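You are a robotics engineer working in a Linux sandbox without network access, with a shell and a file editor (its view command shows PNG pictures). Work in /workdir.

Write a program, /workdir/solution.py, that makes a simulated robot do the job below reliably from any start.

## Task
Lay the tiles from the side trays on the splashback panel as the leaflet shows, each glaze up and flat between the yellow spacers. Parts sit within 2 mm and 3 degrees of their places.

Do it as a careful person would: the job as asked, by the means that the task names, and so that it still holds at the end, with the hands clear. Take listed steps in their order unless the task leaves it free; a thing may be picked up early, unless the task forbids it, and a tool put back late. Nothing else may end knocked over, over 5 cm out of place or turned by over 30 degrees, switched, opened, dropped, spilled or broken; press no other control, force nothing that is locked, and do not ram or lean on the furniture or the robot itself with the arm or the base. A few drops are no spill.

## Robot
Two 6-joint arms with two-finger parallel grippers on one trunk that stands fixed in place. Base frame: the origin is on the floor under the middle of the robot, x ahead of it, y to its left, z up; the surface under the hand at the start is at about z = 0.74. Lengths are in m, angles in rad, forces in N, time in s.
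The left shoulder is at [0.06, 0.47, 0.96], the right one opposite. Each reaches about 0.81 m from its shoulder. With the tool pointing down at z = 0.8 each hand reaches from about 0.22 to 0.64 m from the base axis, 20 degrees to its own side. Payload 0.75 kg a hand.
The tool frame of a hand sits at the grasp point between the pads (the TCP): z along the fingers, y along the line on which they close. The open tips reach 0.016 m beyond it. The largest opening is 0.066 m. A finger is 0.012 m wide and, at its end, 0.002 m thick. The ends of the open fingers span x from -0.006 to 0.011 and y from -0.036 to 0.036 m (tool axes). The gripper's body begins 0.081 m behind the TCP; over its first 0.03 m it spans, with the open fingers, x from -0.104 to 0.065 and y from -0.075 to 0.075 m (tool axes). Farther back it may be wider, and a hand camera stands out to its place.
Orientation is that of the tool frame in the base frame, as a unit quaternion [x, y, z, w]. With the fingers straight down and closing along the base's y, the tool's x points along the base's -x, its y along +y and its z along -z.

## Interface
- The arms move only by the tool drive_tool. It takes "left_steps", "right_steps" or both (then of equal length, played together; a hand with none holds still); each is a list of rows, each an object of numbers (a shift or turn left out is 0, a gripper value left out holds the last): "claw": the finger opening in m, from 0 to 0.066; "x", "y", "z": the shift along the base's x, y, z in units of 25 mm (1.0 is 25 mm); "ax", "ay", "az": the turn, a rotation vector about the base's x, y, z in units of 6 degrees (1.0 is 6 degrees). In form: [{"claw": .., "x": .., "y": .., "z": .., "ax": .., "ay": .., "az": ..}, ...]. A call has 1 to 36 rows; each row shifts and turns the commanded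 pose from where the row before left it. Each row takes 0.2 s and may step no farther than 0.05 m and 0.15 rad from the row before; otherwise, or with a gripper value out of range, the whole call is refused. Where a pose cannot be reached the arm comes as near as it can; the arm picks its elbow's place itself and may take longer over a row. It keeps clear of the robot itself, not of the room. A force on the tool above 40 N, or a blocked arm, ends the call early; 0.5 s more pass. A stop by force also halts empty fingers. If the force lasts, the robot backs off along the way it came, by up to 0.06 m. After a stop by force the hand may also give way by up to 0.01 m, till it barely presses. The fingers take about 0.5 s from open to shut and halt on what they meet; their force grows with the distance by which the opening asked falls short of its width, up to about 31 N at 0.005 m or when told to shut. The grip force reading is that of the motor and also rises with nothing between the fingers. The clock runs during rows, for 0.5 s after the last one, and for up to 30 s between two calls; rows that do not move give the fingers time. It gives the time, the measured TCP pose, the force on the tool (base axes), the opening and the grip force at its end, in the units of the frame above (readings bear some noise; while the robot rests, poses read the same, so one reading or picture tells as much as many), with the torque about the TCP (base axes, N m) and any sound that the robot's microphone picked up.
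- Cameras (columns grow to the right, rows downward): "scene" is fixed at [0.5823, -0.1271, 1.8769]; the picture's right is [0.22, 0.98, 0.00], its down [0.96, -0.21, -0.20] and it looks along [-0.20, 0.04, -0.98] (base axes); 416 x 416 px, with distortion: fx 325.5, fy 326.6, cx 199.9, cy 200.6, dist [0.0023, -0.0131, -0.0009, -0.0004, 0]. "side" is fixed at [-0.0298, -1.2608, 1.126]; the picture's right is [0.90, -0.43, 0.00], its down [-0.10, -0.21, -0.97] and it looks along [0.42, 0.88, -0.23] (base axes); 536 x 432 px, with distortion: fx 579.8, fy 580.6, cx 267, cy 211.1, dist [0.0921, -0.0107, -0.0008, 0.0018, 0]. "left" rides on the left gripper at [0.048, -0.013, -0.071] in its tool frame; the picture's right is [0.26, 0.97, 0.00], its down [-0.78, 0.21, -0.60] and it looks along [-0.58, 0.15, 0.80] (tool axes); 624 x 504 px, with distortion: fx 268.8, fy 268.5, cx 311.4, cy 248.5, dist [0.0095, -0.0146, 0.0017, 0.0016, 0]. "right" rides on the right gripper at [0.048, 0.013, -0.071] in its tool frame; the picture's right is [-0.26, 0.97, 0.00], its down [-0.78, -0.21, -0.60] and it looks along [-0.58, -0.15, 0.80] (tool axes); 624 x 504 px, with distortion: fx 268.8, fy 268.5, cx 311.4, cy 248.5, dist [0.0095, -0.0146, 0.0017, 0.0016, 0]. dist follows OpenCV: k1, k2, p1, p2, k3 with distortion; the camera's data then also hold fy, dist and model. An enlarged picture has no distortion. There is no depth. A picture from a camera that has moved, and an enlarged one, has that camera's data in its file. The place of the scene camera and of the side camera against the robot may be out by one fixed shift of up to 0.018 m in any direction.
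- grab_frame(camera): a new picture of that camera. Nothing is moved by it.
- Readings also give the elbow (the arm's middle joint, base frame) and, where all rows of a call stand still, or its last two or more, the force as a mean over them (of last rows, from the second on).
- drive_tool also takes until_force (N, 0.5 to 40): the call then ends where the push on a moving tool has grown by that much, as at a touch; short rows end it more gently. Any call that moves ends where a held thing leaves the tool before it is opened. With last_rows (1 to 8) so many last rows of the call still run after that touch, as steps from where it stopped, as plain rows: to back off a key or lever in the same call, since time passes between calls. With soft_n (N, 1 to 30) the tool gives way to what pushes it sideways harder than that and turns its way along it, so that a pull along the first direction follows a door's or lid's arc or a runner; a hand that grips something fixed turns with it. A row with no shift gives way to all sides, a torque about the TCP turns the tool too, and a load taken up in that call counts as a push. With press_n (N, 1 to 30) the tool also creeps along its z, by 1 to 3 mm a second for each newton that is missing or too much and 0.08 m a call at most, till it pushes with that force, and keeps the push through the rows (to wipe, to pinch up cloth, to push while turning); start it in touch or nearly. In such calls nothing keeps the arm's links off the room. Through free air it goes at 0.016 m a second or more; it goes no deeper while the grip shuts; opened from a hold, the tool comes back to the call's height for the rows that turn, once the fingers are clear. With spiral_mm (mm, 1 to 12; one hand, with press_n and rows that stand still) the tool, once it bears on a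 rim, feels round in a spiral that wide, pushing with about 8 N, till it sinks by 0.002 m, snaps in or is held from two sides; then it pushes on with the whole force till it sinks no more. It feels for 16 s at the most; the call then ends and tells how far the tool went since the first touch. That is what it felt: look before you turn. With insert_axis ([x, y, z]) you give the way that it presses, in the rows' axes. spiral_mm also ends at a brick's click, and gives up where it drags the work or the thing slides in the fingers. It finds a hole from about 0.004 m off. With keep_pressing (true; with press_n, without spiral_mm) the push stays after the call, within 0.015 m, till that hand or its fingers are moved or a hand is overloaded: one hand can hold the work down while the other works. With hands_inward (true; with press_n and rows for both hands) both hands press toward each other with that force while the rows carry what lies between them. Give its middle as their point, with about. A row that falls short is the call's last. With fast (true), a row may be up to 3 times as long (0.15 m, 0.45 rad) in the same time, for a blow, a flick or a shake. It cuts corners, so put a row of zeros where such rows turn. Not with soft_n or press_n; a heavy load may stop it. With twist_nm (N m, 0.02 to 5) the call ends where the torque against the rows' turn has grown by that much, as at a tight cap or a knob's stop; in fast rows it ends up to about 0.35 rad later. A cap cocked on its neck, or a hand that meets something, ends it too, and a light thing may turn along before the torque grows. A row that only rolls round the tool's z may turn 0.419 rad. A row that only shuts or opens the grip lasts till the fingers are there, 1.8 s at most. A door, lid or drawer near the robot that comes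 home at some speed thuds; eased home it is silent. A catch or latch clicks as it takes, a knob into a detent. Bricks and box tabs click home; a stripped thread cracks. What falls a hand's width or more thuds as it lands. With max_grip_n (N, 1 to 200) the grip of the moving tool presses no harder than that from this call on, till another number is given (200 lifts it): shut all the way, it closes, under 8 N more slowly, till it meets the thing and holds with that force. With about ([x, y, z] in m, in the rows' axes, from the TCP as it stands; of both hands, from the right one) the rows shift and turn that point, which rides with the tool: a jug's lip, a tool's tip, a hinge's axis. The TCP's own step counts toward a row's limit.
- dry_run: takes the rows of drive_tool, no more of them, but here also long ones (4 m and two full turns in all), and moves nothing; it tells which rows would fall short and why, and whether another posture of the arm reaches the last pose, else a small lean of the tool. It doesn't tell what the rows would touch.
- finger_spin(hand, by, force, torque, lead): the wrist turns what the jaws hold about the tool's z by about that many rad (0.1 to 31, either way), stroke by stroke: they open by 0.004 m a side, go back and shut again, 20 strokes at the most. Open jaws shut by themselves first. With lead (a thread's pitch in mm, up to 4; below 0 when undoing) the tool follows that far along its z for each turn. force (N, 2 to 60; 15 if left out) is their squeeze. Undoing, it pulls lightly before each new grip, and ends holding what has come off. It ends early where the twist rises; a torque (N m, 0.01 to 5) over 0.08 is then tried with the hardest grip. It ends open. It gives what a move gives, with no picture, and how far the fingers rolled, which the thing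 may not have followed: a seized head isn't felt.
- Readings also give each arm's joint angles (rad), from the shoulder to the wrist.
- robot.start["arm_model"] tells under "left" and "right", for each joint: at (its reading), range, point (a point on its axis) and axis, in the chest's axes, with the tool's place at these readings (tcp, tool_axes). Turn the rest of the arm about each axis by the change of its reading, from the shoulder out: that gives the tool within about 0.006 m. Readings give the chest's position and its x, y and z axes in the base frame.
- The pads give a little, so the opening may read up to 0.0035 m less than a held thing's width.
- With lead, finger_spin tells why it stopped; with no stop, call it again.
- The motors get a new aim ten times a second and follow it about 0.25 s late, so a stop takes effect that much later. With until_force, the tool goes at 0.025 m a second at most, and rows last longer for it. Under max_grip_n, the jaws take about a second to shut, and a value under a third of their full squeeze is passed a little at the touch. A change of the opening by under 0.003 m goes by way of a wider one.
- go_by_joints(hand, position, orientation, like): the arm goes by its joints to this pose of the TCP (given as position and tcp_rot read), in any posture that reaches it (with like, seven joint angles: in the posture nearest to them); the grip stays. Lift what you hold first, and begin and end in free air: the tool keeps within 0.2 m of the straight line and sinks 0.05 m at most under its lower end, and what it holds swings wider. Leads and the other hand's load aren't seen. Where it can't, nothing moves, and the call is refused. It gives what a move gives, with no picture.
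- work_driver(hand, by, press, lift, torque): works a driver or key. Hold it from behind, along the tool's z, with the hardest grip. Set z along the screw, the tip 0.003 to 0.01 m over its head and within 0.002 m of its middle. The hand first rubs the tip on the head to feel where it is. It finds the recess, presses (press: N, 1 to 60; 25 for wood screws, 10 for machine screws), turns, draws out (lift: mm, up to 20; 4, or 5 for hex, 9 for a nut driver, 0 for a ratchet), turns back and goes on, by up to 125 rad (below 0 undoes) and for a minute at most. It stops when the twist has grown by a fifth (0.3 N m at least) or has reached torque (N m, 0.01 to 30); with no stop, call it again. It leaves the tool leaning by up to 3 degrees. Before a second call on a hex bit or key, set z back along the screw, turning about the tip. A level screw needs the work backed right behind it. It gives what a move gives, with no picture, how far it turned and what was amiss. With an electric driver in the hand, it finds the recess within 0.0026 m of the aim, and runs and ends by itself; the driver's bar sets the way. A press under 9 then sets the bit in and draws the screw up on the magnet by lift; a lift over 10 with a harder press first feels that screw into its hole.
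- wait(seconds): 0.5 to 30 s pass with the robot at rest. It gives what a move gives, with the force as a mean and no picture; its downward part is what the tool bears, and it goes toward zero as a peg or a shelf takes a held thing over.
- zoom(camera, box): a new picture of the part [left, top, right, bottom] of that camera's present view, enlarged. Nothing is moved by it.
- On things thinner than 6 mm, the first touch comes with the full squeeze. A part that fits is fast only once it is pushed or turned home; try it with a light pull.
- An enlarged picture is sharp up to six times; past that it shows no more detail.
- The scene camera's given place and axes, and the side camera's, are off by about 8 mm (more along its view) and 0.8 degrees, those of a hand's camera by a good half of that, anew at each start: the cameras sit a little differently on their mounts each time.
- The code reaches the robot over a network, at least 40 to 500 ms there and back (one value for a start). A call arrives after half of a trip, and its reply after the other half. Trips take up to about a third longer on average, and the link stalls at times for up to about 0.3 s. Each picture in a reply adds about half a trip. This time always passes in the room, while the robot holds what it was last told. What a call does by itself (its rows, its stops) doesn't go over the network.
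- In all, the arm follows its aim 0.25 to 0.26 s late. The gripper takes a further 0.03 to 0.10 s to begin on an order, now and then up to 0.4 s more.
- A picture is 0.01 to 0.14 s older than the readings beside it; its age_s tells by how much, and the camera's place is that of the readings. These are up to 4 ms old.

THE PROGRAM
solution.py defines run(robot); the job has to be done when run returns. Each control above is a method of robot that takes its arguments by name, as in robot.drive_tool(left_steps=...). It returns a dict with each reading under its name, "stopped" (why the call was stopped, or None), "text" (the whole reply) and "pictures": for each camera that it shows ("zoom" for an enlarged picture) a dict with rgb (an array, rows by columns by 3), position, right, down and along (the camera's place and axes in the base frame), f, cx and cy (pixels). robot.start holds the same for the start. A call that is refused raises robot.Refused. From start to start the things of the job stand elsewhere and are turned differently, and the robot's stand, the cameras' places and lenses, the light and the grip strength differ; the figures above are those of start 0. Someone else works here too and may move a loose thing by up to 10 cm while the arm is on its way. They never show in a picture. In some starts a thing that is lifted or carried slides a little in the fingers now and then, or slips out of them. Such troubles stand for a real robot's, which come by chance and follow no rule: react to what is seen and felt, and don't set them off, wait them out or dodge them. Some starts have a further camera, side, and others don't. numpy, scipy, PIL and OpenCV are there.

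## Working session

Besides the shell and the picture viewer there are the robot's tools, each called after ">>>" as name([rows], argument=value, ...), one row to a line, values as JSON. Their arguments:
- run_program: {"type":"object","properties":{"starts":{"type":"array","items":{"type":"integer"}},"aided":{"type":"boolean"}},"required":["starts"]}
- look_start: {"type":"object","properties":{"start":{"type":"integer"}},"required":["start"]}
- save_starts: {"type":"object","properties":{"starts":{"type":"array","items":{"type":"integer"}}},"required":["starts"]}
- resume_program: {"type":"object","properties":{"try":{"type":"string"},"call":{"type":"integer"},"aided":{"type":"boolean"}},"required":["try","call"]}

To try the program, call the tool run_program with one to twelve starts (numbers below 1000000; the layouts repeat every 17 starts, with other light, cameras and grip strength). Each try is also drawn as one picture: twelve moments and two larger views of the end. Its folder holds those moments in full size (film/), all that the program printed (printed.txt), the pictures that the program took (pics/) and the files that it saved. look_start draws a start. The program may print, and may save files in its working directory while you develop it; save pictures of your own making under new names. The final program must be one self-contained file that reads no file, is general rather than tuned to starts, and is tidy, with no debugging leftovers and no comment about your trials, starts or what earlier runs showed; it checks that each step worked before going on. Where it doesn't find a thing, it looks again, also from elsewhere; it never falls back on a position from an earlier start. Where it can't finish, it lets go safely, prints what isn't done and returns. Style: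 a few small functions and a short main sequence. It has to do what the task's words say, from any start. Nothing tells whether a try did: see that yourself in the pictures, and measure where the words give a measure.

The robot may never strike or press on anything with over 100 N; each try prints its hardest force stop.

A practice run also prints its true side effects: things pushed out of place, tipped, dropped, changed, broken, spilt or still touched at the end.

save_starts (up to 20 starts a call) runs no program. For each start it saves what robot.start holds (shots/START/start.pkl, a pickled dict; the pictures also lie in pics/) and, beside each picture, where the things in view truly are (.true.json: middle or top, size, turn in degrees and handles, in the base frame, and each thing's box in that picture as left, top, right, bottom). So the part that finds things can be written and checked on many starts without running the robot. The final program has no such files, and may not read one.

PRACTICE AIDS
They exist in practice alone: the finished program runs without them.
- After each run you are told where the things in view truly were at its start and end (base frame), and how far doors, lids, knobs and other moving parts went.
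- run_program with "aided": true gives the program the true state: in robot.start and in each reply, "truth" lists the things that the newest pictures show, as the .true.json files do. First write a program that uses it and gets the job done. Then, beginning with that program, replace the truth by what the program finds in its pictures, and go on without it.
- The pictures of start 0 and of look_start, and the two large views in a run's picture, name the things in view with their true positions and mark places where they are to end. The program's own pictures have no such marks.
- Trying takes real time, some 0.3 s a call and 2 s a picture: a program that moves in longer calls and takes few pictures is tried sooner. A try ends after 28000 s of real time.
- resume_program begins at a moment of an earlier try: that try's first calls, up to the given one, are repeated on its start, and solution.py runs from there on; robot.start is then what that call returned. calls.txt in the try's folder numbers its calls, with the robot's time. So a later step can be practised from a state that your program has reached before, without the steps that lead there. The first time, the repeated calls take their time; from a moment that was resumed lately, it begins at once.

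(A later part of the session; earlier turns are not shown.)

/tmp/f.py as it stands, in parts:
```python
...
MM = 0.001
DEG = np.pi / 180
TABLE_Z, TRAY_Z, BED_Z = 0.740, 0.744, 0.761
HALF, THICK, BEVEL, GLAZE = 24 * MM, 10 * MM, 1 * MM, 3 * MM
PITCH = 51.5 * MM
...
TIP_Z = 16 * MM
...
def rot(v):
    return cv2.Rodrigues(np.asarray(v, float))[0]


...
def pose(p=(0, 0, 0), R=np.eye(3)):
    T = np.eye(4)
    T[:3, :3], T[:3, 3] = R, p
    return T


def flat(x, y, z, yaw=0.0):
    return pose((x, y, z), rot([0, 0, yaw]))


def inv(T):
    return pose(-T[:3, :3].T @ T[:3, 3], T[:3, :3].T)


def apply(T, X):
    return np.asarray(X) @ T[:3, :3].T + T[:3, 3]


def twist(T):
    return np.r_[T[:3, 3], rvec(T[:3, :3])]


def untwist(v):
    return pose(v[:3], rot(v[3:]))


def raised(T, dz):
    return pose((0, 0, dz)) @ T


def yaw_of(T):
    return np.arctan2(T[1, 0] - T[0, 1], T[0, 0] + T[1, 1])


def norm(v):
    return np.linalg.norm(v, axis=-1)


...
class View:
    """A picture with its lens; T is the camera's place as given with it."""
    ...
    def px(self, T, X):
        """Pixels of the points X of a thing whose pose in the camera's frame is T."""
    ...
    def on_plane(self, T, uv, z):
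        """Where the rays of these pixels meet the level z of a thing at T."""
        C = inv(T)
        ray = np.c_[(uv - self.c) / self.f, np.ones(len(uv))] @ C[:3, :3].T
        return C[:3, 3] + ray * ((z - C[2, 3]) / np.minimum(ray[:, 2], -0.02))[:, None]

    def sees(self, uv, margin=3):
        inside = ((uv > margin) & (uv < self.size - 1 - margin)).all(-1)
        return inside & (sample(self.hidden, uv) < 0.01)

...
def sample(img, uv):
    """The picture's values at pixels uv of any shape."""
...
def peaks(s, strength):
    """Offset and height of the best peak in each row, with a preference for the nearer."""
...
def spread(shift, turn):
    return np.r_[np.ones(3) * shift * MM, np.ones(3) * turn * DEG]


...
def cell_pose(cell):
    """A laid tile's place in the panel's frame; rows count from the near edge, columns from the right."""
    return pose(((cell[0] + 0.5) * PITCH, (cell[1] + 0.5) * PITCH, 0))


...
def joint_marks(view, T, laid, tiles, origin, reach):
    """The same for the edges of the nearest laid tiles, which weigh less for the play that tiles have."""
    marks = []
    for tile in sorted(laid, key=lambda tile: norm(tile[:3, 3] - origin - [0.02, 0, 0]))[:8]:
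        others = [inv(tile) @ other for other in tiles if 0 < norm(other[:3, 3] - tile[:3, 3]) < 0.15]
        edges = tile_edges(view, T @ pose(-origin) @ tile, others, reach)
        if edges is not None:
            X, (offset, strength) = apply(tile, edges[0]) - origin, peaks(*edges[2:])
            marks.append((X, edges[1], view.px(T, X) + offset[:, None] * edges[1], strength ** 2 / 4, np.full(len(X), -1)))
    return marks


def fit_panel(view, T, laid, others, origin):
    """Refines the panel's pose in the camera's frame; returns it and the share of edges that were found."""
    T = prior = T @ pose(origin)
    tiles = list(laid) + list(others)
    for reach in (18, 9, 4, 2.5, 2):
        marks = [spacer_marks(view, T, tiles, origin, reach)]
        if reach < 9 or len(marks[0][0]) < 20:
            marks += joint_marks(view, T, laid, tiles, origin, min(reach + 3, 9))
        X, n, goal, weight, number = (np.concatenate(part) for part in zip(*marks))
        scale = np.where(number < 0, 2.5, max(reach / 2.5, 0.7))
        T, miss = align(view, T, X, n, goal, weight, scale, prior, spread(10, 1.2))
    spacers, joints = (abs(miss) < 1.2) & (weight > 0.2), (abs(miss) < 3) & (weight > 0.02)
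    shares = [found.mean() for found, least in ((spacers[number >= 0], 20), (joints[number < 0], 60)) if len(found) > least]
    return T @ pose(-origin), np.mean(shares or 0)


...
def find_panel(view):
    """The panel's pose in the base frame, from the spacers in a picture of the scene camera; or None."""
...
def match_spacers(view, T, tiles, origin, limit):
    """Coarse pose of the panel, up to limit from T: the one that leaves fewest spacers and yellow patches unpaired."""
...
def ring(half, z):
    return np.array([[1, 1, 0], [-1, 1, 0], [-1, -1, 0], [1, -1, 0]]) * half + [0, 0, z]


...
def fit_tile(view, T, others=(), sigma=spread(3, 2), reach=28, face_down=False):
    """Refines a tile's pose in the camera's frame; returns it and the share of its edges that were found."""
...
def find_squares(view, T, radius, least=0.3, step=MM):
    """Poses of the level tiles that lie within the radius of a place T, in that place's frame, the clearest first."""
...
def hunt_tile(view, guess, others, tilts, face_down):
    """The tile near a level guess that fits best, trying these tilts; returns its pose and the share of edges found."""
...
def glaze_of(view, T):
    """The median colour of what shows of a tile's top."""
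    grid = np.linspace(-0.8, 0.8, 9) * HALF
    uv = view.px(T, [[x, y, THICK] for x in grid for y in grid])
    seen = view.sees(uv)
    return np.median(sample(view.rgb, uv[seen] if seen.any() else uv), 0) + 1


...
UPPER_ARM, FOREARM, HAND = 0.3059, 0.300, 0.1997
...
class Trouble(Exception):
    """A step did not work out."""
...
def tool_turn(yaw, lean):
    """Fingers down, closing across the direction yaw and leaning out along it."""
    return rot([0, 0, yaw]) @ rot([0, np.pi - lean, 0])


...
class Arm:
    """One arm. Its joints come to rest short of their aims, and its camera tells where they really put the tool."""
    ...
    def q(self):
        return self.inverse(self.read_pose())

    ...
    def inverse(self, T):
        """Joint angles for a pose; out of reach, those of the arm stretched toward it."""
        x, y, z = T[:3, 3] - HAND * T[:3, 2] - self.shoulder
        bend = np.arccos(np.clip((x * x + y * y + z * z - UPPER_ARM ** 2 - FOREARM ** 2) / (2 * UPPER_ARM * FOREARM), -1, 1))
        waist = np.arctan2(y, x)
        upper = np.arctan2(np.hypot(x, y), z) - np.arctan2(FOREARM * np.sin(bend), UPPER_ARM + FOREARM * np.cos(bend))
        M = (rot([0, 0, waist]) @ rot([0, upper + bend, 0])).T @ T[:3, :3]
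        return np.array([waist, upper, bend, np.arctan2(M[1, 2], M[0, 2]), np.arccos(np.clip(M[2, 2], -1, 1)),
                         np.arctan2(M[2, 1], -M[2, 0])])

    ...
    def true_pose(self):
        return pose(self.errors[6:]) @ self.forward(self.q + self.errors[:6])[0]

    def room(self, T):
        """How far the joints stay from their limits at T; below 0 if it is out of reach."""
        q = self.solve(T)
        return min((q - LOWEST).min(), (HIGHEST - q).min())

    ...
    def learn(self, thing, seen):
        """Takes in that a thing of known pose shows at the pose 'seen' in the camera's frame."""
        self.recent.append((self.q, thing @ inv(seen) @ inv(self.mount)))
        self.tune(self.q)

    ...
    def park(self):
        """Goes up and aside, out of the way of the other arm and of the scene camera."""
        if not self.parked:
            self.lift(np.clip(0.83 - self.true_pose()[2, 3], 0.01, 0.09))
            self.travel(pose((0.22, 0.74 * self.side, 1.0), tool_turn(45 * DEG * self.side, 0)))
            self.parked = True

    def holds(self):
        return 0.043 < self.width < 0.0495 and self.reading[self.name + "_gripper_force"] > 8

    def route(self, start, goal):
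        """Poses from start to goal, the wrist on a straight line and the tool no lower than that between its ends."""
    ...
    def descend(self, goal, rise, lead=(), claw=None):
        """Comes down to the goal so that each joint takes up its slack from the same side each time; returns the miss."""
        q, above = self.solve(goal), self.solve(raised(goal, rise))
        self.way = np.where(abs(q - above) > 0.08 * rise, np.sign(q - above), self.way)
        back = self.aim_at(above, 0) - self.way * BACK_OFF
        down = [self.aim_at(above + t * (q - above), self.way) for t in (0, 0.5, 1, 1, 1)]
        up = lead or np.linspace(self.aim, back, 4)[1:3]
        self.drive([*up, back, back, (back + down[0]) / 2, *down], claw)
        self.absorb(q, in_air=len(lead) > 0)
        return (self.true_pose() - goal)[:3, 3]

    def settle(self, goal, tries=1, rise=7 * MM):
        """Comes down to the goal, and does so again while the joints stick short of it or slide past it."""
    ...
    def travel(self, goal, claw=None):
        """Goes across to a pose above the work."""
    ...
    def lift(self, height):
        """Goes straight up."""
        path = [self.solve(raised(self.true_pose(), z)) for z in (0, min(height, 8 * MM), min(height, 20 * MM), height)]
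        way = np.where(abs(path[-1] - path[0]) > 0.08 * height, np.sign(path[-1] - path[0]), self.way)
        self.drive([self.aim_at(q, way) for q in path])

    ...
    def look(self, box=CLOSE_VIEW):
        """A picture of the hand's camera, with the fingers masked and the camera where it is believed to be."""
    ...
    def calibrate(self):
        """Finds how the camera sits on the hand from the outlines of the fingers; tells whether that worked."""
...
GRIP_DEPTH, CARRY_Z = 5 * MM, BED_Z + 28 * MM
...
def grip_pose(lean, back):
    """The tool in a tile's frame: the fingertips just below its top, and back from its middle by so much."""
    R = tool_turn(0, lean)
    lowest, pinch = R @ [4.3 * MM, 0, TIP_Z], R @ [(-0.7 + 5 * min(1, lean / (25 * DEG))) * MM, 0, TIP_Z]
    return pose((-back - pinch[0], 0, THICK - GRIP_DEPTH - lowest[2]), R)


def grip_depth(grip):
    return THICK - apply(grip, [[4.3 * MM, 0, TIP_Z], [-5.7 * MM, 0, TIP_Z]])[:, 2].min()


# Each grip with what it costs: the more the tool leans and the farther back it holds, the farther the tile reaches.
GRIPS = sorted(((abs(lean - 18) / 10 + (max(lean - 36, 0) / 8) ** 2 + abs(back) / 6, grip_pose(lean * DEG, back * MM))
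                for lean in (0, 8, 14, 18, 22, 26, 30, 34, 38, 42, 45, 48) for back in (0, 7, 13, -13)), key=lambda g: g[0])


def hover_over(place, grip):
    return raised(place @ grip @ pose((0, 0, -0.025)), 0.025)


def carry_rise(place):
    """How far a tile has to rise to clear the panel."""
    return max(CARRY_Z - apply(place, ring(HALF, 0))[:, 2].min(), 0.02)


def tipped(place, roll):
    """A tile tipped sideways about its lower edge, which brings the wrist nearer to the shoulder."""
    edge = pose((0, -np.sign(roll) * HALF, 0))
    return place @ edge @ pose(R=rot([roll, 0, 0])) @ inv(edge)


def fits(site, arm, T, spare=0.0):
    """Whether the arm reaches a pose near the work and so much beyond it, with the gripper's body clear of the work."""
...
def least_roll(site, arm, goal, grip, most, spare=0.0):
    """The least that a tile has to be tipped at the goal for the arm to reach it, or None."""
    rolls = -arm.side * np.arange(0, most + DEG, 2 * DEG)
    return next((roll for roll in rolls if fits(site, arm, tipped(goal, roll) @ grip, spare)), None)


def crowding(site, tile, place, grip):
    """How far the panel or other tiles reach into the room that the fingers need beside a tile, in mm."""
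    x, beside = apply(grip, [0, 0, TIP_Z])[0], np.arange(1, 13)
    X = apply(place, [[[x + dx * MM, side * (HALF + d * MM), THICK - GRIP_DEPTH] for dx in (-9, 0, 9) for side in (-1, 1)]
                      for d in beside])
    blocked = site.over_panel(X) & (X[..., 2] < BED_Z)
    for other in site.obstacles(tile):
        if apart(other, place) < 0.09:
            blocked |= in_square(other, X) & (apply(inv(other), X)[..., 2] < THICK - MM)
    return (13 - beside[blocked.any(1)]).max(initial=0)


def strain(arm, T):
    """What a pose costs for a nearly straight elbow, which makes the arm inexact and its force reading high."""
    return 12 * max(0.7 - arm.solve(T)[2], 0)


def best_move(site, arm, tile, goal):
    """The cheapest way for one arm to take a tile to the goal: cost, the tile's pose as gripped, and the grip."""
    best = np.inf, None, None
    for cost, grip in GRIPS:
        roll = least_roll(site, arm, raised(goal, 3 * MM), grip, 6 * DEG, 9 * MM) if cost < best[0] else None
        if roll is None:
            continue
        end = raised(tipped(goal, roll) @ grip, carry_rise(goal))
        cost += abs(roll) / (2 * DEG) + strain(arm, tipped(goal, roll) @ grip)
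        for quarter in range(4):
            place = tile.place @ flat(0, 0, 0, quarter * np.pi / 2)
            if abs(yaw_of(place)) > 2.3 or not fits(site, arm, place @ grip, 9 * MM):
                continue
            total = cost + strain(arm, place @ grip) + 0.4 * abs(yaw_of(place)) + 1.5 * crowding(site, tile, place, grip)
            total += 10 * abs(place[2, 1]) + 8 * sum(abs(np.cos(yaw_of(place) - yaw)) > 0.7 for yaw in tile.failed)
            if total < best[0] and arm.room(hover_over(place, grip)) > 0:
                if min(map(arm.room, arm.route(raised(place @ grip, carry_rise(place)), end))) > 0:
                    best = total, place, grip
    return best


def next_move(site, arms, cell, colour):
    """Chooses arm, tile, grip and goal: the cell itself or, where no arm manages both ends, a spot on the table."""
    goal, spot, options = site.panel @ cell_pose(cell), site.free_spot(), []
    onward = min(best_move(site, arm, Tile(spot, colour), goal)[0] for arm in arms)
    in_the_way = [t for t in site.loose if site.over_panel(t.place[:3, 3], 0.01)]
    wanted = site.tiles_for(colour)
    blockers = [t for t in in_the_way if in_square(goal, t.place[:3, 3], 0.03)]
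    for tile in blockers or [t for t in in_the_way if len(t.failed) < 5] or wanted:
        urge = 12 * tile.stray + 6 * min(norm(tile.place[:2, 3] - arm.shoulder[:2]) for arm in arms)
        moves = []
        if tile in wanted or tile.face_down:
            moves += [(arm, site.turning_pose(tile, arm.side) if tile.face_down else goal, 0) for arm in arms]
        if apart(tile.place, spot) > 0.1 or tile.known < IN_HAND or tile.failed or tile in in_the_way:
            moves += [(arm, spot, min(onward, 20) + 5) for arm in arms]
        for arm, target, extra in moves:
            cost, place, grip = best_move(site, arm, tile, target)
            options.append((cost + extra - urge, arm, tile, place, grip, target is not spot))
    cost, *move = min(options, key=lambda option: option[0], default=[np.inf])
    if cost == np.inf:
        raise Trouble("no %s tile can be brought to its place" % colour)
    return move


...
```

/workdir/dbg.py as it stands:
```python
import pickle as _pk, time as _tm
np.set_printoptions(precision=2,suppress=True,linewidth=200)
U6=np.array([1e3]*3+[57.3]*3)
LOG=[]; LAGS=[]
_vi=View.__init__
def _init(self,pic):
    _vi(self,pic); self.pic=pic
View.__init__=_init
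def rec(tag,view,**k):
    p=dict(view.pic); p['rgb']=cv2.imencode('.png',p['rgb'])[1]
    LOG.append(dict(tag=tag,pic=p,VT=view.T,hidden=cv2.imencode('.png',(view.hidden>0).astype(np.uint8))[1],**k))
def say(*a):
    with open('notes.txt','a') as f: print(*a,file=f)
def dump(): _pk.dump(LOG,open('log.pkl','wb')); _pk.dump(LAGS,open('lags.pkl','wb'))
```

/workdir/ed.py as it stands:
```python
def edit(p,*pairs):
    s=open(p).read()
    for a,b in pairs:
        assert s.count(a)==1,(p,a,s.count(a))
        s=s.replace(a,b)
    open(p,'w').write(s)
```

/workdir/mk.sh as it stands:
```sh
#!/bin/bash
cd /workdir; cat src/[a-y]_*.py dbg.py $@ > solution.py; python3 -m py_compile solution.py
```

```bash
cd /workdir && cp -r src src_017 && python3 - <<'E'
from ed import edit
edit('src/c_panel.py',
('''            X, (offset, strength) = apply(tile, edges[0]) - origin, peaks(*edges[2:])
            marks.append((X, edges[1], view.px(T, X) + offset[:, None] * edges[1], strength ** 2 / 4, np.full(len(X), -1)))
''','''            X, n, (offset, strength) = apply(tile, edges[0]) - origin, edges[1], peaks(*edges[2:])
            marks.append((X, n, view.px(T, X) + offset[:, None] * n, strength ** 2 / 4, np.full(len(X), -1)))
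'''),
('''    spacers, joints = (abs(miss) < 1.2) & (weight > 0.2), (abs(miss) < 3) & (weight > 0.02)
    shares = [found.mean() for found, least in ((spacers[number >= 0], 20), (joints[number < 0], 60)) if len(found) > least]
''','''    spacers = ((abs(miss) < 1.2) & (weight > 0.2))[number >= 0]
    joints = ((abs(miss) < 3) & (weight > 0.02))[number < 0]
    shares = [found.mean() for found, least in ((spacers, 20), (joints, 60)) if len(found) > least]
'''))
edit('src/e_arm.py',
('''        bend = np.arccos(np.clip((x * x + y * y + z * z - UPPER_ARM ** 2 - FOREARM ** 2) / (2 * UPPER_ARM * FOREARM), -1, 1))
        waist = np.arctan2(y, x)
''','''        cosine = (x * x + y * y + z * z - UPPER_ARM ** 2 - FOREARM ** 2) / (2 * UPPER_ARM * FOREARM)
        waist, bend = np.arctan2(y, x), np.arccos(np.clip(cosine, -1, 1))
'''),
('"""Comes down to the goal so that each joint takes up its slack from the same side each time; returns the miss."""','"""Comes down to the goal, each joint taking up its slack from the same side each time; returns the miss."""'),
)
E
cat > src/f_site.py <<'E'


# ---------------------------------------------------------------- the site

FROM_AFAR, FROM_NEAR, IN_HAND = range(3)
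BARE = "bare"


def in_square(T, X, margin=0.0):
    return abs(apply(inv(T), X)[..., :2]).max(-1) < HALF + margin


def apart(a, b):
    return norm(a[:2, 3] - b[:2, 3])


def colour_from_afar(glaze, neutral):
    """What a tile seems to be from the colour of its top over that of the table; neutral is white's blue over red."""
    if glaze[2] < 0.88 * neutral * glaze[0]:
        return BARE
    return "blue" if glaze[2] > 1.25 * glaze[0] else "white" if glaze.mean() > 1.35 else "black"


class Tile:
    """A tile not yet laid. One that is stray has left its place in the tray, and is examined before it is gripped."""

    def __init__(self, place, colour, stray=False):
        self.place, self.shown, self.colour, self.known = place, place, colour, FROM_AFAR
        self.stray, self.examined, self.failed = stray, False, []

    @property
    def face_down(self):
        return self.colour == BARE


class Site:
    """What is known of the panel and the tiles."""

    def __init__(self, robot):
        self.robot, self.panel, self.loose, self.shown = robot, None, [], {}
        self.laid = {(r, c) for r in range(5) for c in range(8) if r > 2 or c > 5}
        self.colours, self.fresh, self.patience = {}, False, 30

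    def laid_poses(self):
        return [cell_pose(cell) for cell in self.laid]

    def obstacles(self, but=None):
        return [self.panel @ T for T in self.laid_poses()] + [t.place for t in self.loose if t is not but]

    def over_panel(self, X, margin=0.0):
        middle = np.array([2.5, 4]) * PITCH
        return (abs(apply(inv(self.panel), X)[..., :2] - middle) < middle + 0.015 + margin).all(-1)

    def overview(self, middle, radius):
        """An enlarged picture of the scene camera around a point."""
        whole = View(self.robot.start["pictures"]["scene"])
        half = min(whole.f[0] * radius / apply(inv(whole.T), middle)[2], whole.size.min() / 2)
        uv = np.clip(whole.px(inv(whole.T), middle), half, whole.size - half)
        box = [int(a) for a in np.r_[uv - half, uv + half]]
        return View(self.robot.zoom(camera="scene", box=box)["pictures"]["zoom"])

    def locate_panel(self):
        windows = (0.52, -0.03, 0.27), (0.5, -0.06, 0.21), (0.52, 0, 0.36), (0.5, 0.1, 0.25), (0.5, -0.2, 0.25)
        for x, y, radius in windows:
            self.panel = find_panel(self.overview([x, y, BED_Z], radius))
            if self.panel is not None:
                return
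        raise Trouble("the panel was not found")

    def squares(self, view, middle, radius):
        """Score, place and relative colour of the tiles that a picture shows around a point of the table."""
        found, base, table = [], inv(view.T), np.median(view.rgb.reshape(-1, 3), 0).mean()
        for place, score in find_squares(view, base @ middle, radius, step=1.5 * MM):
            place = middle @ place
            above = view.on_plane(base, view.px(base @ place, [[0, 0, THICK]]), BED_Z + THICK)[0]
            if self.over_panel(above):
                place[:3, 3] = above - [0, 0, THICK]
            if view.sees(view.px(base @ place, ring(HALF, THICK))).all():
                found.append((score, place, glaze_of(view, base @ place) / table))
        rec("survey", view, found=list(found))  #DBG
        return found

    def all_tiles(self):
        """The tiles that the scene camera shows on the panel and around it, laid or not."""
        middle, found, tiles = apply(self.panel, [2 * PITCH, 4 * PITCH, 0]), [], []
        for x, y, radius in ((*middle[:2], 0.29), (0.54, middle[1] - 0.43, 0.31), (0.5, middle[1] + 0.41, 0.27)):
            found += self.squares(self.overview([x, y, TRAY_Z], radius), flat(x, y, TRAY_Z), radius)
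        neutral = np.median([glaze[2] / glaze[0] for *_, glaze in found] or 1)
        for score, place, glaze in sorted(found, key=lambda f: -f[0]):
            if all(apart(place, tile.place) > 0.03 for tile in tiles):
                tiles.append(Tile(place, colour_from_afar(glaze, neutral)))
                tiles[-1].glaze, tiles[-1].score = glaze, score  #DBG
        return tiles

    def cell_under(self, place):
        """The cell that a tile seems to fill, if any."""
        T = inv(self.panel) @ place
        cell = tuple(int(i) for i in T[:2, 3] // PITCH)
        square = abs(np.sin(2 * yaw_of(T))) < 0.15 and apart(T, cell_pose(cell)) < 6 * MM
        return cell if square and 0 <= cell[0] < 5 and 0 <= cell[1] < 8 else None

    def survey(self):
        """Lists the loose tiles anew, keeping what was learnt of those that have not moved."""
        tiles, before, first = self.all_tiles(), self.loose, not self.shown
        self.shown = {self.cell_under(t.place): t.colour for t in tiles}
        self.loose = [t for t in tiles if self.cell_under(t.place) not in self.laid]
        moved = []
        for tile in [] if first else self.loose:
            old = next((old for old in before if apart(tile.place, old.shown) < 8 * MM), None)
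            tile.stray = old is None or old.stray or abs(np.sin(2 * yaw_of(inv(old.shown) @ tile.place))) > 0.25
            if old is None:
                moved.append(tile)
            else:
                tile.colour, tile.known, tile.failed = old.colour, old.known, old.failed
                before.remove(old)
        if len(moved) == len(before) == 1 and not (moved[0].face_down or before[0].face_down):
            moved[0].colour, moved[0].known = before[0].colour, min(before[0].known, FROM_NEAR)
        self.fresh = True
        say("survey", len(self.loose), " ".join("%s%s(%.2f %.2f %.2f)" % (t.colour[:3], "*%.3f,%.3f" % tuple(t.place[:2, 3]) * int(t.stray), t.score, t.glaze.mean(), t.glaze[2] / t.glaze[0]) for t in self.loose if first or t.stray), "unshown", [c for c in self.laid if c not in self.shown])  #DBG

    def open_cells(self):
        return [cell for cell in self.colours if cell not in self.laid]

    def enter(self, tile, cell):
        self.loose.remove(tile)
        self.laid.add(cell)

    def tiles_for(self, colour):
        """The loose tiles of a colour or, failing those, the ones whose colour is hidden or may have been mistaken."""
        needed, found = [self.colours[cell] for cell in self.open_cells()], [t.colour for t in self.loose]
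        doubtful = [t for t in self.loose if t.known < IN_HAND and found.count(t.colour) > needed.count(t.colour)]
        return ([t for t in self.loose if t.colour == colour] or [t for t in self.loose if t.face_down]
                or [t for t in doubtful if t.known == FROM_AFAR] or doubtful)

    def free_spot(self, but=None, gap=0.058, across=(0, -0.04, 0.04, -0.08, 0.08)):
        """A place on the table in front of the panel, clear of the loose tiles."""
        spots = [flat(apply(self.panel, [0, 4 * PITCH, 0])[0] - gap, y, TABLE_Z) for y in across]
        return max(spots, key=lambda T: min([0.075] + [apart(T, t.place) for t in self.loose if t is not but]))

    def turning_pose(self, tile, side):
        """A tile just above a free spot, tipped so far past upright that it will fall onto its other face."""
        spot = self.free_spot(tile, 0.125, side * np.array([0.05, 0.09, 0]))
        return spot @ flat(0, 0, 0.055, side * 66 * DEG) @ pose(R=rot([0, 108 * DEG, 0]))
E
python3 - <<'E'
from ed import edit
edit('src/g_plan.py',
('''GRIPS = sorted(((abs(lean - 18) / 10 + (max(lean - 36, 0) / 8) ** 2 + abs(back) / 6, grip_pose(lean * DEG, back * MM))
                for lean in (0, 8, 14, 18, 22, 26, 30, 34, 38, 42, 45, 48) for back in (0, 7, 13, -13)), key=lambda g: g[0])
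''','''GRIPS = [(abs(lean - 18) / 10 + (max(lean - 36, 0) / 8) ** 2 + abs(back) / 6, grip_pose(lean * DEG, back * MM))
         for lean in (0, 8, 14, 18, 22, 26, 30, 34, 38, 42, 45, 48) for back in (0, 7, 13, -13)]
GRIPS.sort(key=lambda grip: grip[0])
'''),
('''    X = apply(place, [[[x + dx * MM, side * (HALF + d * MM), THICK - GRIP_DEPTH] for dx in (-9, 0, 9) for side in (-1, 1)]
                      for d in beside])
''','''    X = apply(place, [[[x + dx * MM, side * (HALF + d * MM), THICK - GRIP_DEPTH]
                       for dx in (-9, 0, 9) for side in (-1, 1)] for d in beside])
'''),
('''def best_move(site''','''def pick_cost(site, arm, tile, place, grip):
    """What it costs to grip a tile from this side; a side from which that has failed costs more."""
    yaw = yaw_of(place)
    if abs(yaw) > 2.3 or not fits(site, arm, place @ grip, 9 * MM) or arm.room(hover_over(place, grip)) <= 0:
        return np.inf
    cost = strain(arm, place @ grip) + 0.4 * abs(yaw) + 1.5 * crowding(site, tile, place, grip) + 10 * abs(place[2, 1])
    return cost + 8 * sum(abs(np.cos(yaw - failed)) > 0.7 for failed in tile.failed)


def best_move(site'''),
('''            if abs(yaw_of(place)) > 2.3 or not fits(site, arm, place @ grip, 9 * MM):
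                continue
            total = cost + strain(arm, place @ grip) + 0.4 * abs(yaw_of(place)) + 1.5 * crowding(site, tile, place, grip)
            total += 10 * abs(place[2, 1]) + 8 * sum(abs(np.cos(yaw_of(place) - yaw)) > 0.7 for yaw in tile.failed)
            if total < best[0] and arm.room(hover_over(place, grip)) > 0:
                if min(map(arm.room, arm.route(raised(place @ grip, carry_rise(place)), end))) > 0:
                    best = total, place, grip
''','''            total, start = cost + pick_cost(site, arm, tile, place, grip), raised(place @ grip, carry_rise(place))
            if total < best[0] and min(map(arm.room, arm.route(start, end))) > 0:
                best = total, place, grip
'''),
('''    """Chooses arm, tile, grip and goal: the cell itself or, where no arm manages both ends, a spot on the table."""''',
 '''    """Chooses arm, tile and grip, and tells whether the tile can go straight on or has to be set down on the way."""'''))
E
cat > src/h_job.py <<'E'


# ---------------------------------------------------------------- handling

OPEN, LOOSE, SHUT = 0.058, 0.0508, 0.040
# How far a tile may be expected off its pose: in a firm grip, sliding in the grip, and between the spacers.
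FIRM = np.array([0.15 * MM] * 3 + [0.2 * DEG] * 3)
SLIDING = np.array([4 * MM, 0.2 * MM, 3 * MM, 0.6 * DEG, 6 * DEG, 0.4 * DEG])
SEATED = np.array([0.7 * MM] * 3 + [0.4 * DEG, 0.4 * DEG, 0.6 * DEG])


def corner_misses(place, T):
    """How far the lower corners of a tile at T lie from those of a tile at the place, in the place's axes."""
    return apply(inv(place) @ T, ring(HALF, 0)) - ring(HALF, 0)


def sight_panel(site, arm, view, near, others=()):
    """Finds the spacers and joints around a point of the panel, corrects the arm by them and returns the panel seen."""
    guess, laid = inv(view.T) @ site.panel, site.laid_poses()
    fitted = fit_panel(view, guess, laid, others, near)
    if fitted[1] < 0.85:
        guess = match_spacers(view, guess, laid + list(others), near, 0.02)
        fitted = max(fitted, fit_panel(view, guess, laid, others, near), key=lambda f: f[1])
    T, share = fitted
    view.note = "panel %.2f %s" % (share, getattr(view, "shares", 0))  #DBG
    if share < 0.65:
        rec("nopanel", view, PT=T, guess=inv(view.T) @ site.panel, tiles=laid + list(others), near=near); say(view.note)  #DBG
        raise Trouble("the spacers were not seen")
    arm.learn(site.panel, T)
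    return T


def side_colour(view, T):
    """A tile's colour from the rim of its glaze on the near side, where no lamp is mirrored, or else its bare back."""
    side = np.linspace([-HALF, -0.6 * HALF, 0], [-HALF, 0.6 * HALF, 0], 30)
    rim, body = (np.median(sample(view.rgb, view.px(T, side + [0, 0, z * MM])), 0) + 1 for z in (8.1, 4.5))
    top = glaze_of(view, T)
    view.note2 = rim.round(), body.round(), top.round()  #DBG
    if top[2] / top[0] < min(0.85, 1.13 * body[2] / body[0]):
        return BARE
    return "blue" if rim[2] > 1.3 * rim[0] else "white" if rim[1] > 1.1 * body[1] else "black"


def examine(site, arm, tile, place, grip):
    """Looks how a stray tile lies; one that has come to lie in a cell of its colour counts as laid."""
    arm.travel(raised(hover_over(place, grip), 0.01), OPEN)
    view = arm.look(None)
    others = [inv(view.T) @ T for T in site.obstacles(tile) if apart(T, place) > 0.04]
    T, share = hunt_tile(view, inv(view.T) @ place, others, (12 * DEG, 26 * DEG, 42 * DEG), tile.face_down)
    rec("examine", view, T0=inv(view.T) @ place, T=T, colour=tile.colour); say(" examine %.2f" % share, twist(inv(place) @ view.T @ T) * U6)  #DBG
    if share < 0.7:
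        tile.failed.append(yaw_of(place))
        raise Trouble("a stray tile was not made out")
    if site.over_panel(place[:3, 3]):
        near = apply(inv(site.panel), place[:3, 3])
        view.T = site.panel @ inv(sight_panel(site, arm, view, near, [inv(site.panel) @ view.T @ T]))
    tile.place, tile.examined = view.T @ T, True
    say("  on panel", twist(inv(site.panel) @ tile.place) * U6)  #DBG
    cell = site.cell_under(tile.shown)
    if cell in site.open_cells() and tile.colour == site.colours[cell] and is_seated(site, arm, cell):
        site.enter(tile, cell)


def spot_tile(site, arm, tile, place):
    """Finds the tile from above it, and corrects the arm by it."""
    view = arm.look(None)
    guess = inv(view.T) @ place
    T, share = hunt_tile(view, guess, (), (), tile.face_down)
    off, unknown = twist(inv(guess) @ T), min(norm(q - arm.q) for q, _ in arm.fixes)
    rec("spot", view, T0=guess, T=T, colour=0); say(" spot %.2f" % share, off * U6, "%.2f" % unknown)  #DBG
    moved = norm(off[:2]) > (10 + 15 * unknown) * MM and not site.fresh
    if share < 0.7 or moved or norm(off[3:]) > 10 * DEG:
        raise Trouble("a tile is not where it was")
    arm.learn(place, T)
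    site.fresh = False


def sight_tile(site, arm, tile, place):
    """Finds the tile between the fingers and corrects the arm by it; returns the picture and the tile's pose in it."""
    view = arm.look()
    neighbours = [inv(place) @ T for T in site.obstacles(tile) if 0.04 < apart(T, place) < 0.1]
    T, share = fit_tile(view, inv(view.T) @ place, neighbours, spread(2, 1.2), 18, tile.face_down)
    rec("pick", view, T0=inv(view.T) @ place, T=T, colour=tile.colour); say(" pick %.2f" % share, twist(inv(view.T @ T) @ place) * U6, side_colour(view, T), *view.note2, arm.reading[arm.name + "_force"])  #DBG
    if share < 0.65:
        raise Trouble("a tile was lost from sight")
    arm.learn(place, T)
    return view, T


def approach(site, arm, tile, place, grip):
    """Brings the open fingers just above a tile; tells whether its colour has only now been seen from near."""
    arm.travel(hover_over(place, grip), OPEN)
    spot_tile(site, arm, tile, place)
    arm.settle(raised(place @ grip, 0.011))
    view, T = sight_tile(site, arm, tile, place)
    if tile.known > FROM_AFAR:
        return False
    tile.colour, tile.known = side_colour(view, T), FROM_NEAR
    return True


def pick(site, arm, tile, place, grip):
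    """Grips the tile under the fingers by the top of two sides, and lifts it."""
    for leeway in (1.5 * MM, 2 * MM, 2.5 * MM):
        arm.settle(place @ grip, 4)
        reached = inv(arm.mount @ sight_tile(site, arm, tile, place)[1])
        if apart(reached, grip) < 2.5 * MM and abs(reached[2, 3] - grip[2, 3]) < leeway:
            break
    else:
        raise Trouble("the fingers did not get down beside a tile")
    taken = twist(inv(grip) @ reached) * [1, 0, 1, 0, 1, 0]
    arm.tile, arm.held = tile, inv(grip @ untwist(taken) @ arm.mount)
    arm.grip(SHUT)
    if not arm.holds():
        arm.grip(OPEN)
        raise Trouble("the fingers did not close on a tile")
    arm.lift(carry_rise(place))
    view = arm.look()
    arm.held = held_tile(arm, view, FIRM * [2, 3, 2, 3, 2, 3])
    tile.colour, tile.known, tile.failed = side_colour(view, arm.held), IN_HAND, []


def held_tile(arm, view, sigma=FIRM):
    """The pose of the held tile in the camera's frame: as before, unless the picture shows that it slid."""
    if not arm.holds():
        raise Trouble("a tile slipped out of the fingers")
    T, share = fit_tile(view, arm.held, (), sigma, 6, arm.tile.face_down)
    slid, better = fit_tile(view, arm.held, (), SLIDING, 45, arm.tile.face_down) if share < 0.9 else (T, 0)
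    if better > share + 0.15:
        T, share = slid, better
    rec("held", view, T0=arm.held, T=T, colour=0); say("  held %.2f %.2f" % (share, better), twist(inv(arm.held) @ T) * U6, "depth %.1f" % (grip_depth(inv(arm.mount @ T)) * 1e3), arm.width)  #DBG
    if share < 0.4:
        raise Trouble("the held tile was not seen")
    return T


def set_down(site, arm):
    """Leaves the held tile on the table."""
    tile, spot = arm.tile, site.free_spot(arm.tile)
    goal = spot @ inv(arm.mount @ arm.held)
    arm.travel(raised(goal, carry_rise(spot)))
    arm.settle(raised(goal, -2 * MM), rise=0.015)
    arm.grip(OPEN)
    tile.place = tile.shown = spot
    tile.stray = tile.examined = True
    arm.lift(0.05)


def turn_over(site, arm):
    """Lets the held tile tip over onto the table, and looks where it has come to lie."""
    goal = site.turning_pose(arm.tile, arm.side) @ inv(arm.mount @ arm.held)
    arm.lift(0.025)
    arm.travel(raised(goal, 0.04))
    arm.settle(goal, rise=0.015)
    rec("turn", arm.look(None)); say(" turn", twist(inv(goal) @ arm.true_pose()) * U6, arm.q, arm.reading[arm.name + "_force"])  #DBG
    arm.grip(OPEN)
    site.loose.remove(arm.tile)
    arm.lift(0.05)
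    arm.park()
    site.survey()


def is_seated(site, arm, cell):
    """Looks whether a tile lies flat in the cell: its edges have to fit that about as well as any tilted pose."""
    view, C = arm.look(), cell_pose(cell)
    panel = sight_panel(site, arm, view, C[:3, 3], [C])
    neighbours = [inv(C) @ T for T in site.laid_poses()]
    T, share = fit_tile(view, panel @ C, neighbours, SEATED, 10)
    tilted_share = fit_tile(view, panel @ C, neighbours, spread(3, 4))[1]
    rec("laid", view, T=panel, H=T, colour=0, cell=cell, laid=site.laid_poses()); say(" laid %.2f %.2f" % (share, tilted_share), view.note, twist(inv(panel @ C) @ T) * U6, side_colour(view, T))  #DBG
    return share > max(0.7, tilted_share - 0.15) and abs(corner_misses(panel @ C, T)).max() < 1.6 * MM


def sight_held(site, arm, cell, place):
    """How far the held tile's lower corners are seen to be beside and above a place over the cell."""
    view = arm.look()
    now = held_tile(arm, view)
    if norm(twist(inv(arm.held) @ now) / FIRM) > 4:
        arm.held = now
    panel = sight_panel(site, arm, view, cell_pose(cell)[:3, 3], [inv(site.panel) @ view.T @ now])
    misses = corner_misses(panel @ place, now) @ place[:3, :3].T
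    LOG.pop(); rec("lay", view, T=panel, H=now, colour=0, cell=cell, laid=site.laid_poses()); say(" lay z %.1f roll %.0f" % (place[2, 3] * 1e3, place[2, 1] / DEG), view.note, twist(inv(panel @ place) @ now) * U6, "aside %.2f above %.1f" % (abs(misses[:, :2]).max() * 1e3, misses[:, 2].max() * 1e3), arm.reading[arm.name + "_force"], "%.3f" % arm.q[1])  #DBG
    return abs(misses[:, :2]).max(), misses[:, 2].max()


def lower_into(site, arm, cell):
    """Lowers the held tile step by step, till it is seen to be between the spacers."""
    C, roll = cell_pose(cell), 0.0
    for step in range(12):
        grip = inv(arm.mount @ arm.held)
        low = max(grip_depth(grip) - 1.8 * MM, 2.5 * MM)
        needed = least_roll(site, arm, raised(site.panel @ C, low), grip, 12 * DEG, 4 * MM if step < 3 else 0)
        if needed is None or low > 6 * MM:
            raise Trouble("a tile cannot be laid as it is held")
        roll = max(roll, needed, key=abs)
        place = tipped(raised(C, (CARRY_Z - BED_Z, 0.012, low)[min(step, 2)]), roll)
        if step == 0:
            arm.travel(site.panel @ place @ grip)
        else:
            arm.settle(site.panel @ place @ grip, min(step, 2))
        aside, above = sight_held(site, arm, cell, place)
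        if step > 1 and (aside < 0.8 * MM and above < 3 * MM or aside < 1.1 * MM and low + above < 4.2 * MM):
            return
    raise Trouble("a tile did not go between the spacers")


def lay(site, arm, cell):
    lower_into(site, arm, cell)
    arm.grip(LOOSE)
    arm.lift(0.025)
    if not is_seated(site, arm, cell):
        raise Trouble("a tile does not lie flat")
    site.enter(arm.tile, cell)


# ---------------------------------------------------------------- the job

def check_camera(site, arm):
    """Finds how the hand's camera sits, with the bare table behind the fingers."""
    front = site.free_spot()[0, 3]
    for dx, y, z in ((-0.08, 0.1, 0.83), (-0.06, 0.16, 0.86), (-0.1, 0.02, 0.82)):
        arm.travel(pose((max(front + dx, 0.27), y * arm.side, z), tool_turn(0, 0)))
        if arm.calibrate():
            return
    raise Trouble("the fingers of the %s hand were not seen" % arm.name)


def take_bearings(site, arm):
    """Finds by the whole pattern of the spacers where the hand really is."""
    arm.errors, arm.fixes, arm.recent = np.zeros(9), [], []
    for row, column, height in ((0, 3 + arm.side, 0.10), (-1, 3 + 2 * arm.side, 0.08), (1, 3 + arm.side, 0.09)):
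        arm.travel(site.panel @ cell_pose((row, column)) @ pose((0, 0, height), tool_turn(0, 28 * DEG)))
        view, near = arm.look(None), cell_pose((1, column))[:3, 3]
        view.T = site.panel @ inv(match_spacers(view, inv(view.T) @ site.panel, site.laid_poses(), near, 0.061))
        try:
            sight_panel(site, arm, view, near)
        except Trouble:
            continue
        say("first fix", arm.name, view.note, arm.errors * 1e3)  #DBG
        arm.park()
        return
    raise Trouble("the %s hand's camera did not find the panel" % arm.name)


def search_closely(site, arm, colour):
    """Looks over the table with the hand's camera for a tile that the scene camera does not show."""
    for x, y in ((0.44, 0.46), (0.6, 0.46), (0.58, 0.32), (0.4, 0.3), (0.33, 0.1)):
        middle = flat(x, y * arm.side, TRAY_Z)
        arm.travel(middle @ pose((-0.04, 0, 0.15), tool_turn(0, 0)), OPEN)
        for _, place, _ in site.squares(arm.look(None), middle, 0.13):
            say("  close", twist(place)[:2] * 1e3, "%.0f" % min(apart(place, other) * 1e3 for other in site.obstacles()))  #DBG
            if all(apart(place, other) > 0.045 for other in site.obstacles()):
                site.loose.append(Tile(place, colour, stray=True))
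    arm.park()


def leaflet(site):
    """The cells and their colours in the leaflet's order (white row, band, white row), each row from the middle out."""
    band = ["black", "blue"] if site.shown.get((1, 6)) != "blue" else ["blue", "black"]
    columns = sorted(range(6), key=lambda column: abs((site.panel @ cell_pose((2, column)))[1, 3]))
    return {(row, column): band[column % 2] if row == 1 else "white" for row in (2, 1, 0) for column in columns}


def bring_tile(site, arms, cell):
    """One move toward filling a cell."""
    arm, tile, place, grip, direct = next_move(site, arms, cell, site.colours[cell])
    wanted = BARE if tile.face_down else site.colours[cell]
    say("MOVE", cell, wanted, arm.name, "direct" if direct else "stage", twist(place)[[0, 1, 5]] * [1e3, 1e3, 57.3], "lean %.0f back %.0f" % (np.arccos(-grip[2, 2]) / DEG, apply(grip, [0.004, 0, TIP_Z])[0] * -1e3), "t", max(a.reading["clock"] for a in arms))  #DBG
    for other in arms:
        if other is not arm:
            other.park()
    if tile.stray and not tile.examined:
        return examine(site, arm, tile, place, grip)
    tile.failed.append(yaw_of(place))
    if approach(site, arm, tile, place, grip) and tile.colour != wanted and not site.over_panel(place[:3, 3], 0.01):
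        tile.failed = []
        return arm.lift(0.03)
    pick(site, arm, tile, place, grip)
    if not direct or tile.colour != wanted:
        set_down(site, arm)
    elif tile.face_down:
        turn_over(site, arm)
    else:
        lay(site, arm, cell)


def clear_hands(site, arms):
    """Empties the hands and takes them out of the way."""
    for arm, _ in itertools.product(arms, range(3)):
        with contextlib.suppress(Trouble):
            if arm.holds():
                arm.lift(0.025)
                set_down(site, arm)
            arm.park()


def look_again(site, arms, colour, failures):
    """After a step has failed: finds the tiles anew and, if that keeps happening, the hands too."""
    clear_hands(site, arms)
    for arm in arms if failures % 3 == 0 else ():
        with contextlib.suppress(Trouble):
            take_bearings(site, arm)
    clear_hands(site, arms)
    site.survey()
    for arm in arms:
        with contextlib.suppress(Trouble):
            if not site.tiles_for(colour):
                search_closely(site, arm, colour)


def fill(site, arms, cell):
    """Brings a tile into the cell, trying again where a step fails."""
    failures = 0
    for _ in range(16):
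        if cell in site.laid or failures > 6:
            return
        try:
            bring_tile(site, arms, cell)
        except Trouble as trouble:  #DBG
            say("TROUBLE", trouble, max(a.reading["clock"] for a in arms)); print(cell, str(trouble)[:50]); dump()  #DBG
#REL        except Trouble:
            failures, site.patience = failures + 1, site.patience - 1
            if site.patience < 0:
                raise
            look_again(site, arms, site.colours[cell], failures)


def lay_all(site, arms):
    """Fills the cells in their order, and goes over them again while the scene camera shows an open one."""
    for _ in range(3):
        for cell in site.open_cells():
            fill(site, arms, cell)
        clear_hands(site, arms)
        site.survey()
        if site.loose:
            site.laid -= set(site.colours) - set(site.shown)
        if not site.open_cells():
            return


def run(robot):
    site, arms = Site(robot), [Arm(robot, "right"), Arm(robot, "left")]
    try:
        clear_hands(site, arms)
        site.locate_panel()
        say("panel", twist(site.panel) * U6)  #DBG
        for arm in arms:
            check_camera(site, arm)
            take_bearings(site, arm)
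        site.survey()
        site.colours = leaflet(site)
        lay_all(site, arms)
    except (Trouble, robot.Refused) as trouble:
        clear_hands(site, arms)
        print("Not done: %d tiles are not laid, as %s." % (40 - len(site.laid), trouble))
    for cell in site.open_cells():
        print("Not done: the %s tile of row %d, column %d." % (site.colours[cell], *cell))
    print("laid", len(site.laid) - 22); rec("end", site.overview(apply(site.panel, [.08, .16, 0]), .2)); dump()  #DBG
E
cat > final.sh <<'E'
#!/bin/bash
cd /workdir; cat src/[a-y]_*.py | grep -v '#DBG$' | sed 's/^#REL//' > ${1:-solution.py}; python3 -m py_compile ${1:-solution.py}
E
./final.sh /tmp/f.py; awk 'length>120{print FILENAME":"FNR": "length": "$0}' /tmp/f.py; wc -l /tmp/f.py; sed -n '/^def next_move/,/^    return move/p' /tmp/f.py
cat > sab3.py <<'E'

# dev only: hides tiles from the scene camera, to practise the search with the hands
_all = Site.all_tiles
_hidden = []
def all_tiles(self):
    tiles = _all(self)
    if not _hidden:
        loose = [t for t in tiles if self.cell_under(t.place) is None]
        _hidden.extend([max((t for t in loose if t.colour == "white"), key=lambda t: t.place[0, 3]), max((t for t in loose if t.colour == "black"), key=lambda t: t.place[0, 3])])
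    return [t for t in tiles if all(apart(t.place, h.place) > .01 for h in _hidden)]
Site.all_tiles = all_tiles
E
./mk.sh sab3.py
```

```text
1337 /tmp/f.py
def next_move(site, arms, cell, colour):
    """Chooses arm, tile and grip, and tells whether the tile can go straight on or has to be set down on the way."""
    goal, spot, options = site.panel @ cell_pose(cell), site.free_spot(), []
    onward = min(best_move(site, arm, Tile(spot, colour), goal)[0] for arm in arms)
    in_the_way = [t for t in site.loose if site.over_panel(t.place[:3, 3], 0.01)]
    wanted = site.tiles_for(colour)
    blockers = [t for t in in_the_way if in_square(goal, t.place[:3, 3], 0.03)]
    for tile in blockers or [t for t in in_the_way if len(t.failed) < 5] or wanted:
        urge = 12 * tile.stray + 6 * min(norm(tile.place[:2, 3] - arm.shoulder[:2]) for arm in arms)
        moves = []
        if tile in wanted or tile.face_down:
            moves += [(arm, site.turning_pose(tile, arm.side) if tile.face_down else goal, 0) for arm in arms]
        if apart(tile.place, spot) > 0.1 or tile.known < IN_HAND or tile.failed or tile in in_the_way:
            moves += [(arm, spot, min(onward, 20) + 5) for arm in arms]
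        for arm, target, extra in moves:
            cost, place, grip = best_move(site, arm, tile, target)
            options.append((cost + extra - urge, arm, tile, place, grip, target is not spot))
    cost, *move = min(options, key=lambda option: option[0], default=[np.inf])
    if cost == np.inf:
        raise Trouble("no %s tile can be brought to its place" % colour)
    return move
```

```bash
cd /workdir && python3 - <<'E'
from ed import edit
edit('src/h_job.py',
('''    arm.errors, arm.fixes, arm.recent = np.zeros(9), [], []
''','''    known = arm.errors, arm.fixes, arm.recent
    arm.errors, arm.fixes, arm.recent = np.zeros(9), [], []
'''),
('''        arm.park()
        return
    raise Trouble("the %s hand's camera''','''        return arm.park()
    arm.errors, arm.fixes, arm.recent = known
    raise Trouble("the %s hand's camera'''),
("for q, _ in arm.fixes)","for q, _ in arm.fixes or [(0, None)])"))
edit('src/h_job.py',("off, unknown = twist(inv(guess) @ T), min(norm(q - arm.q) for q, _ in arm.fixes or [(0, None)])","off, unknown = twist(inv(guess) @ T), min((norm(q - arm.q) for q, _ in arm.fixes), default=2)"))
E
./mk.sh sab3.py
```

```text
(no output)
```

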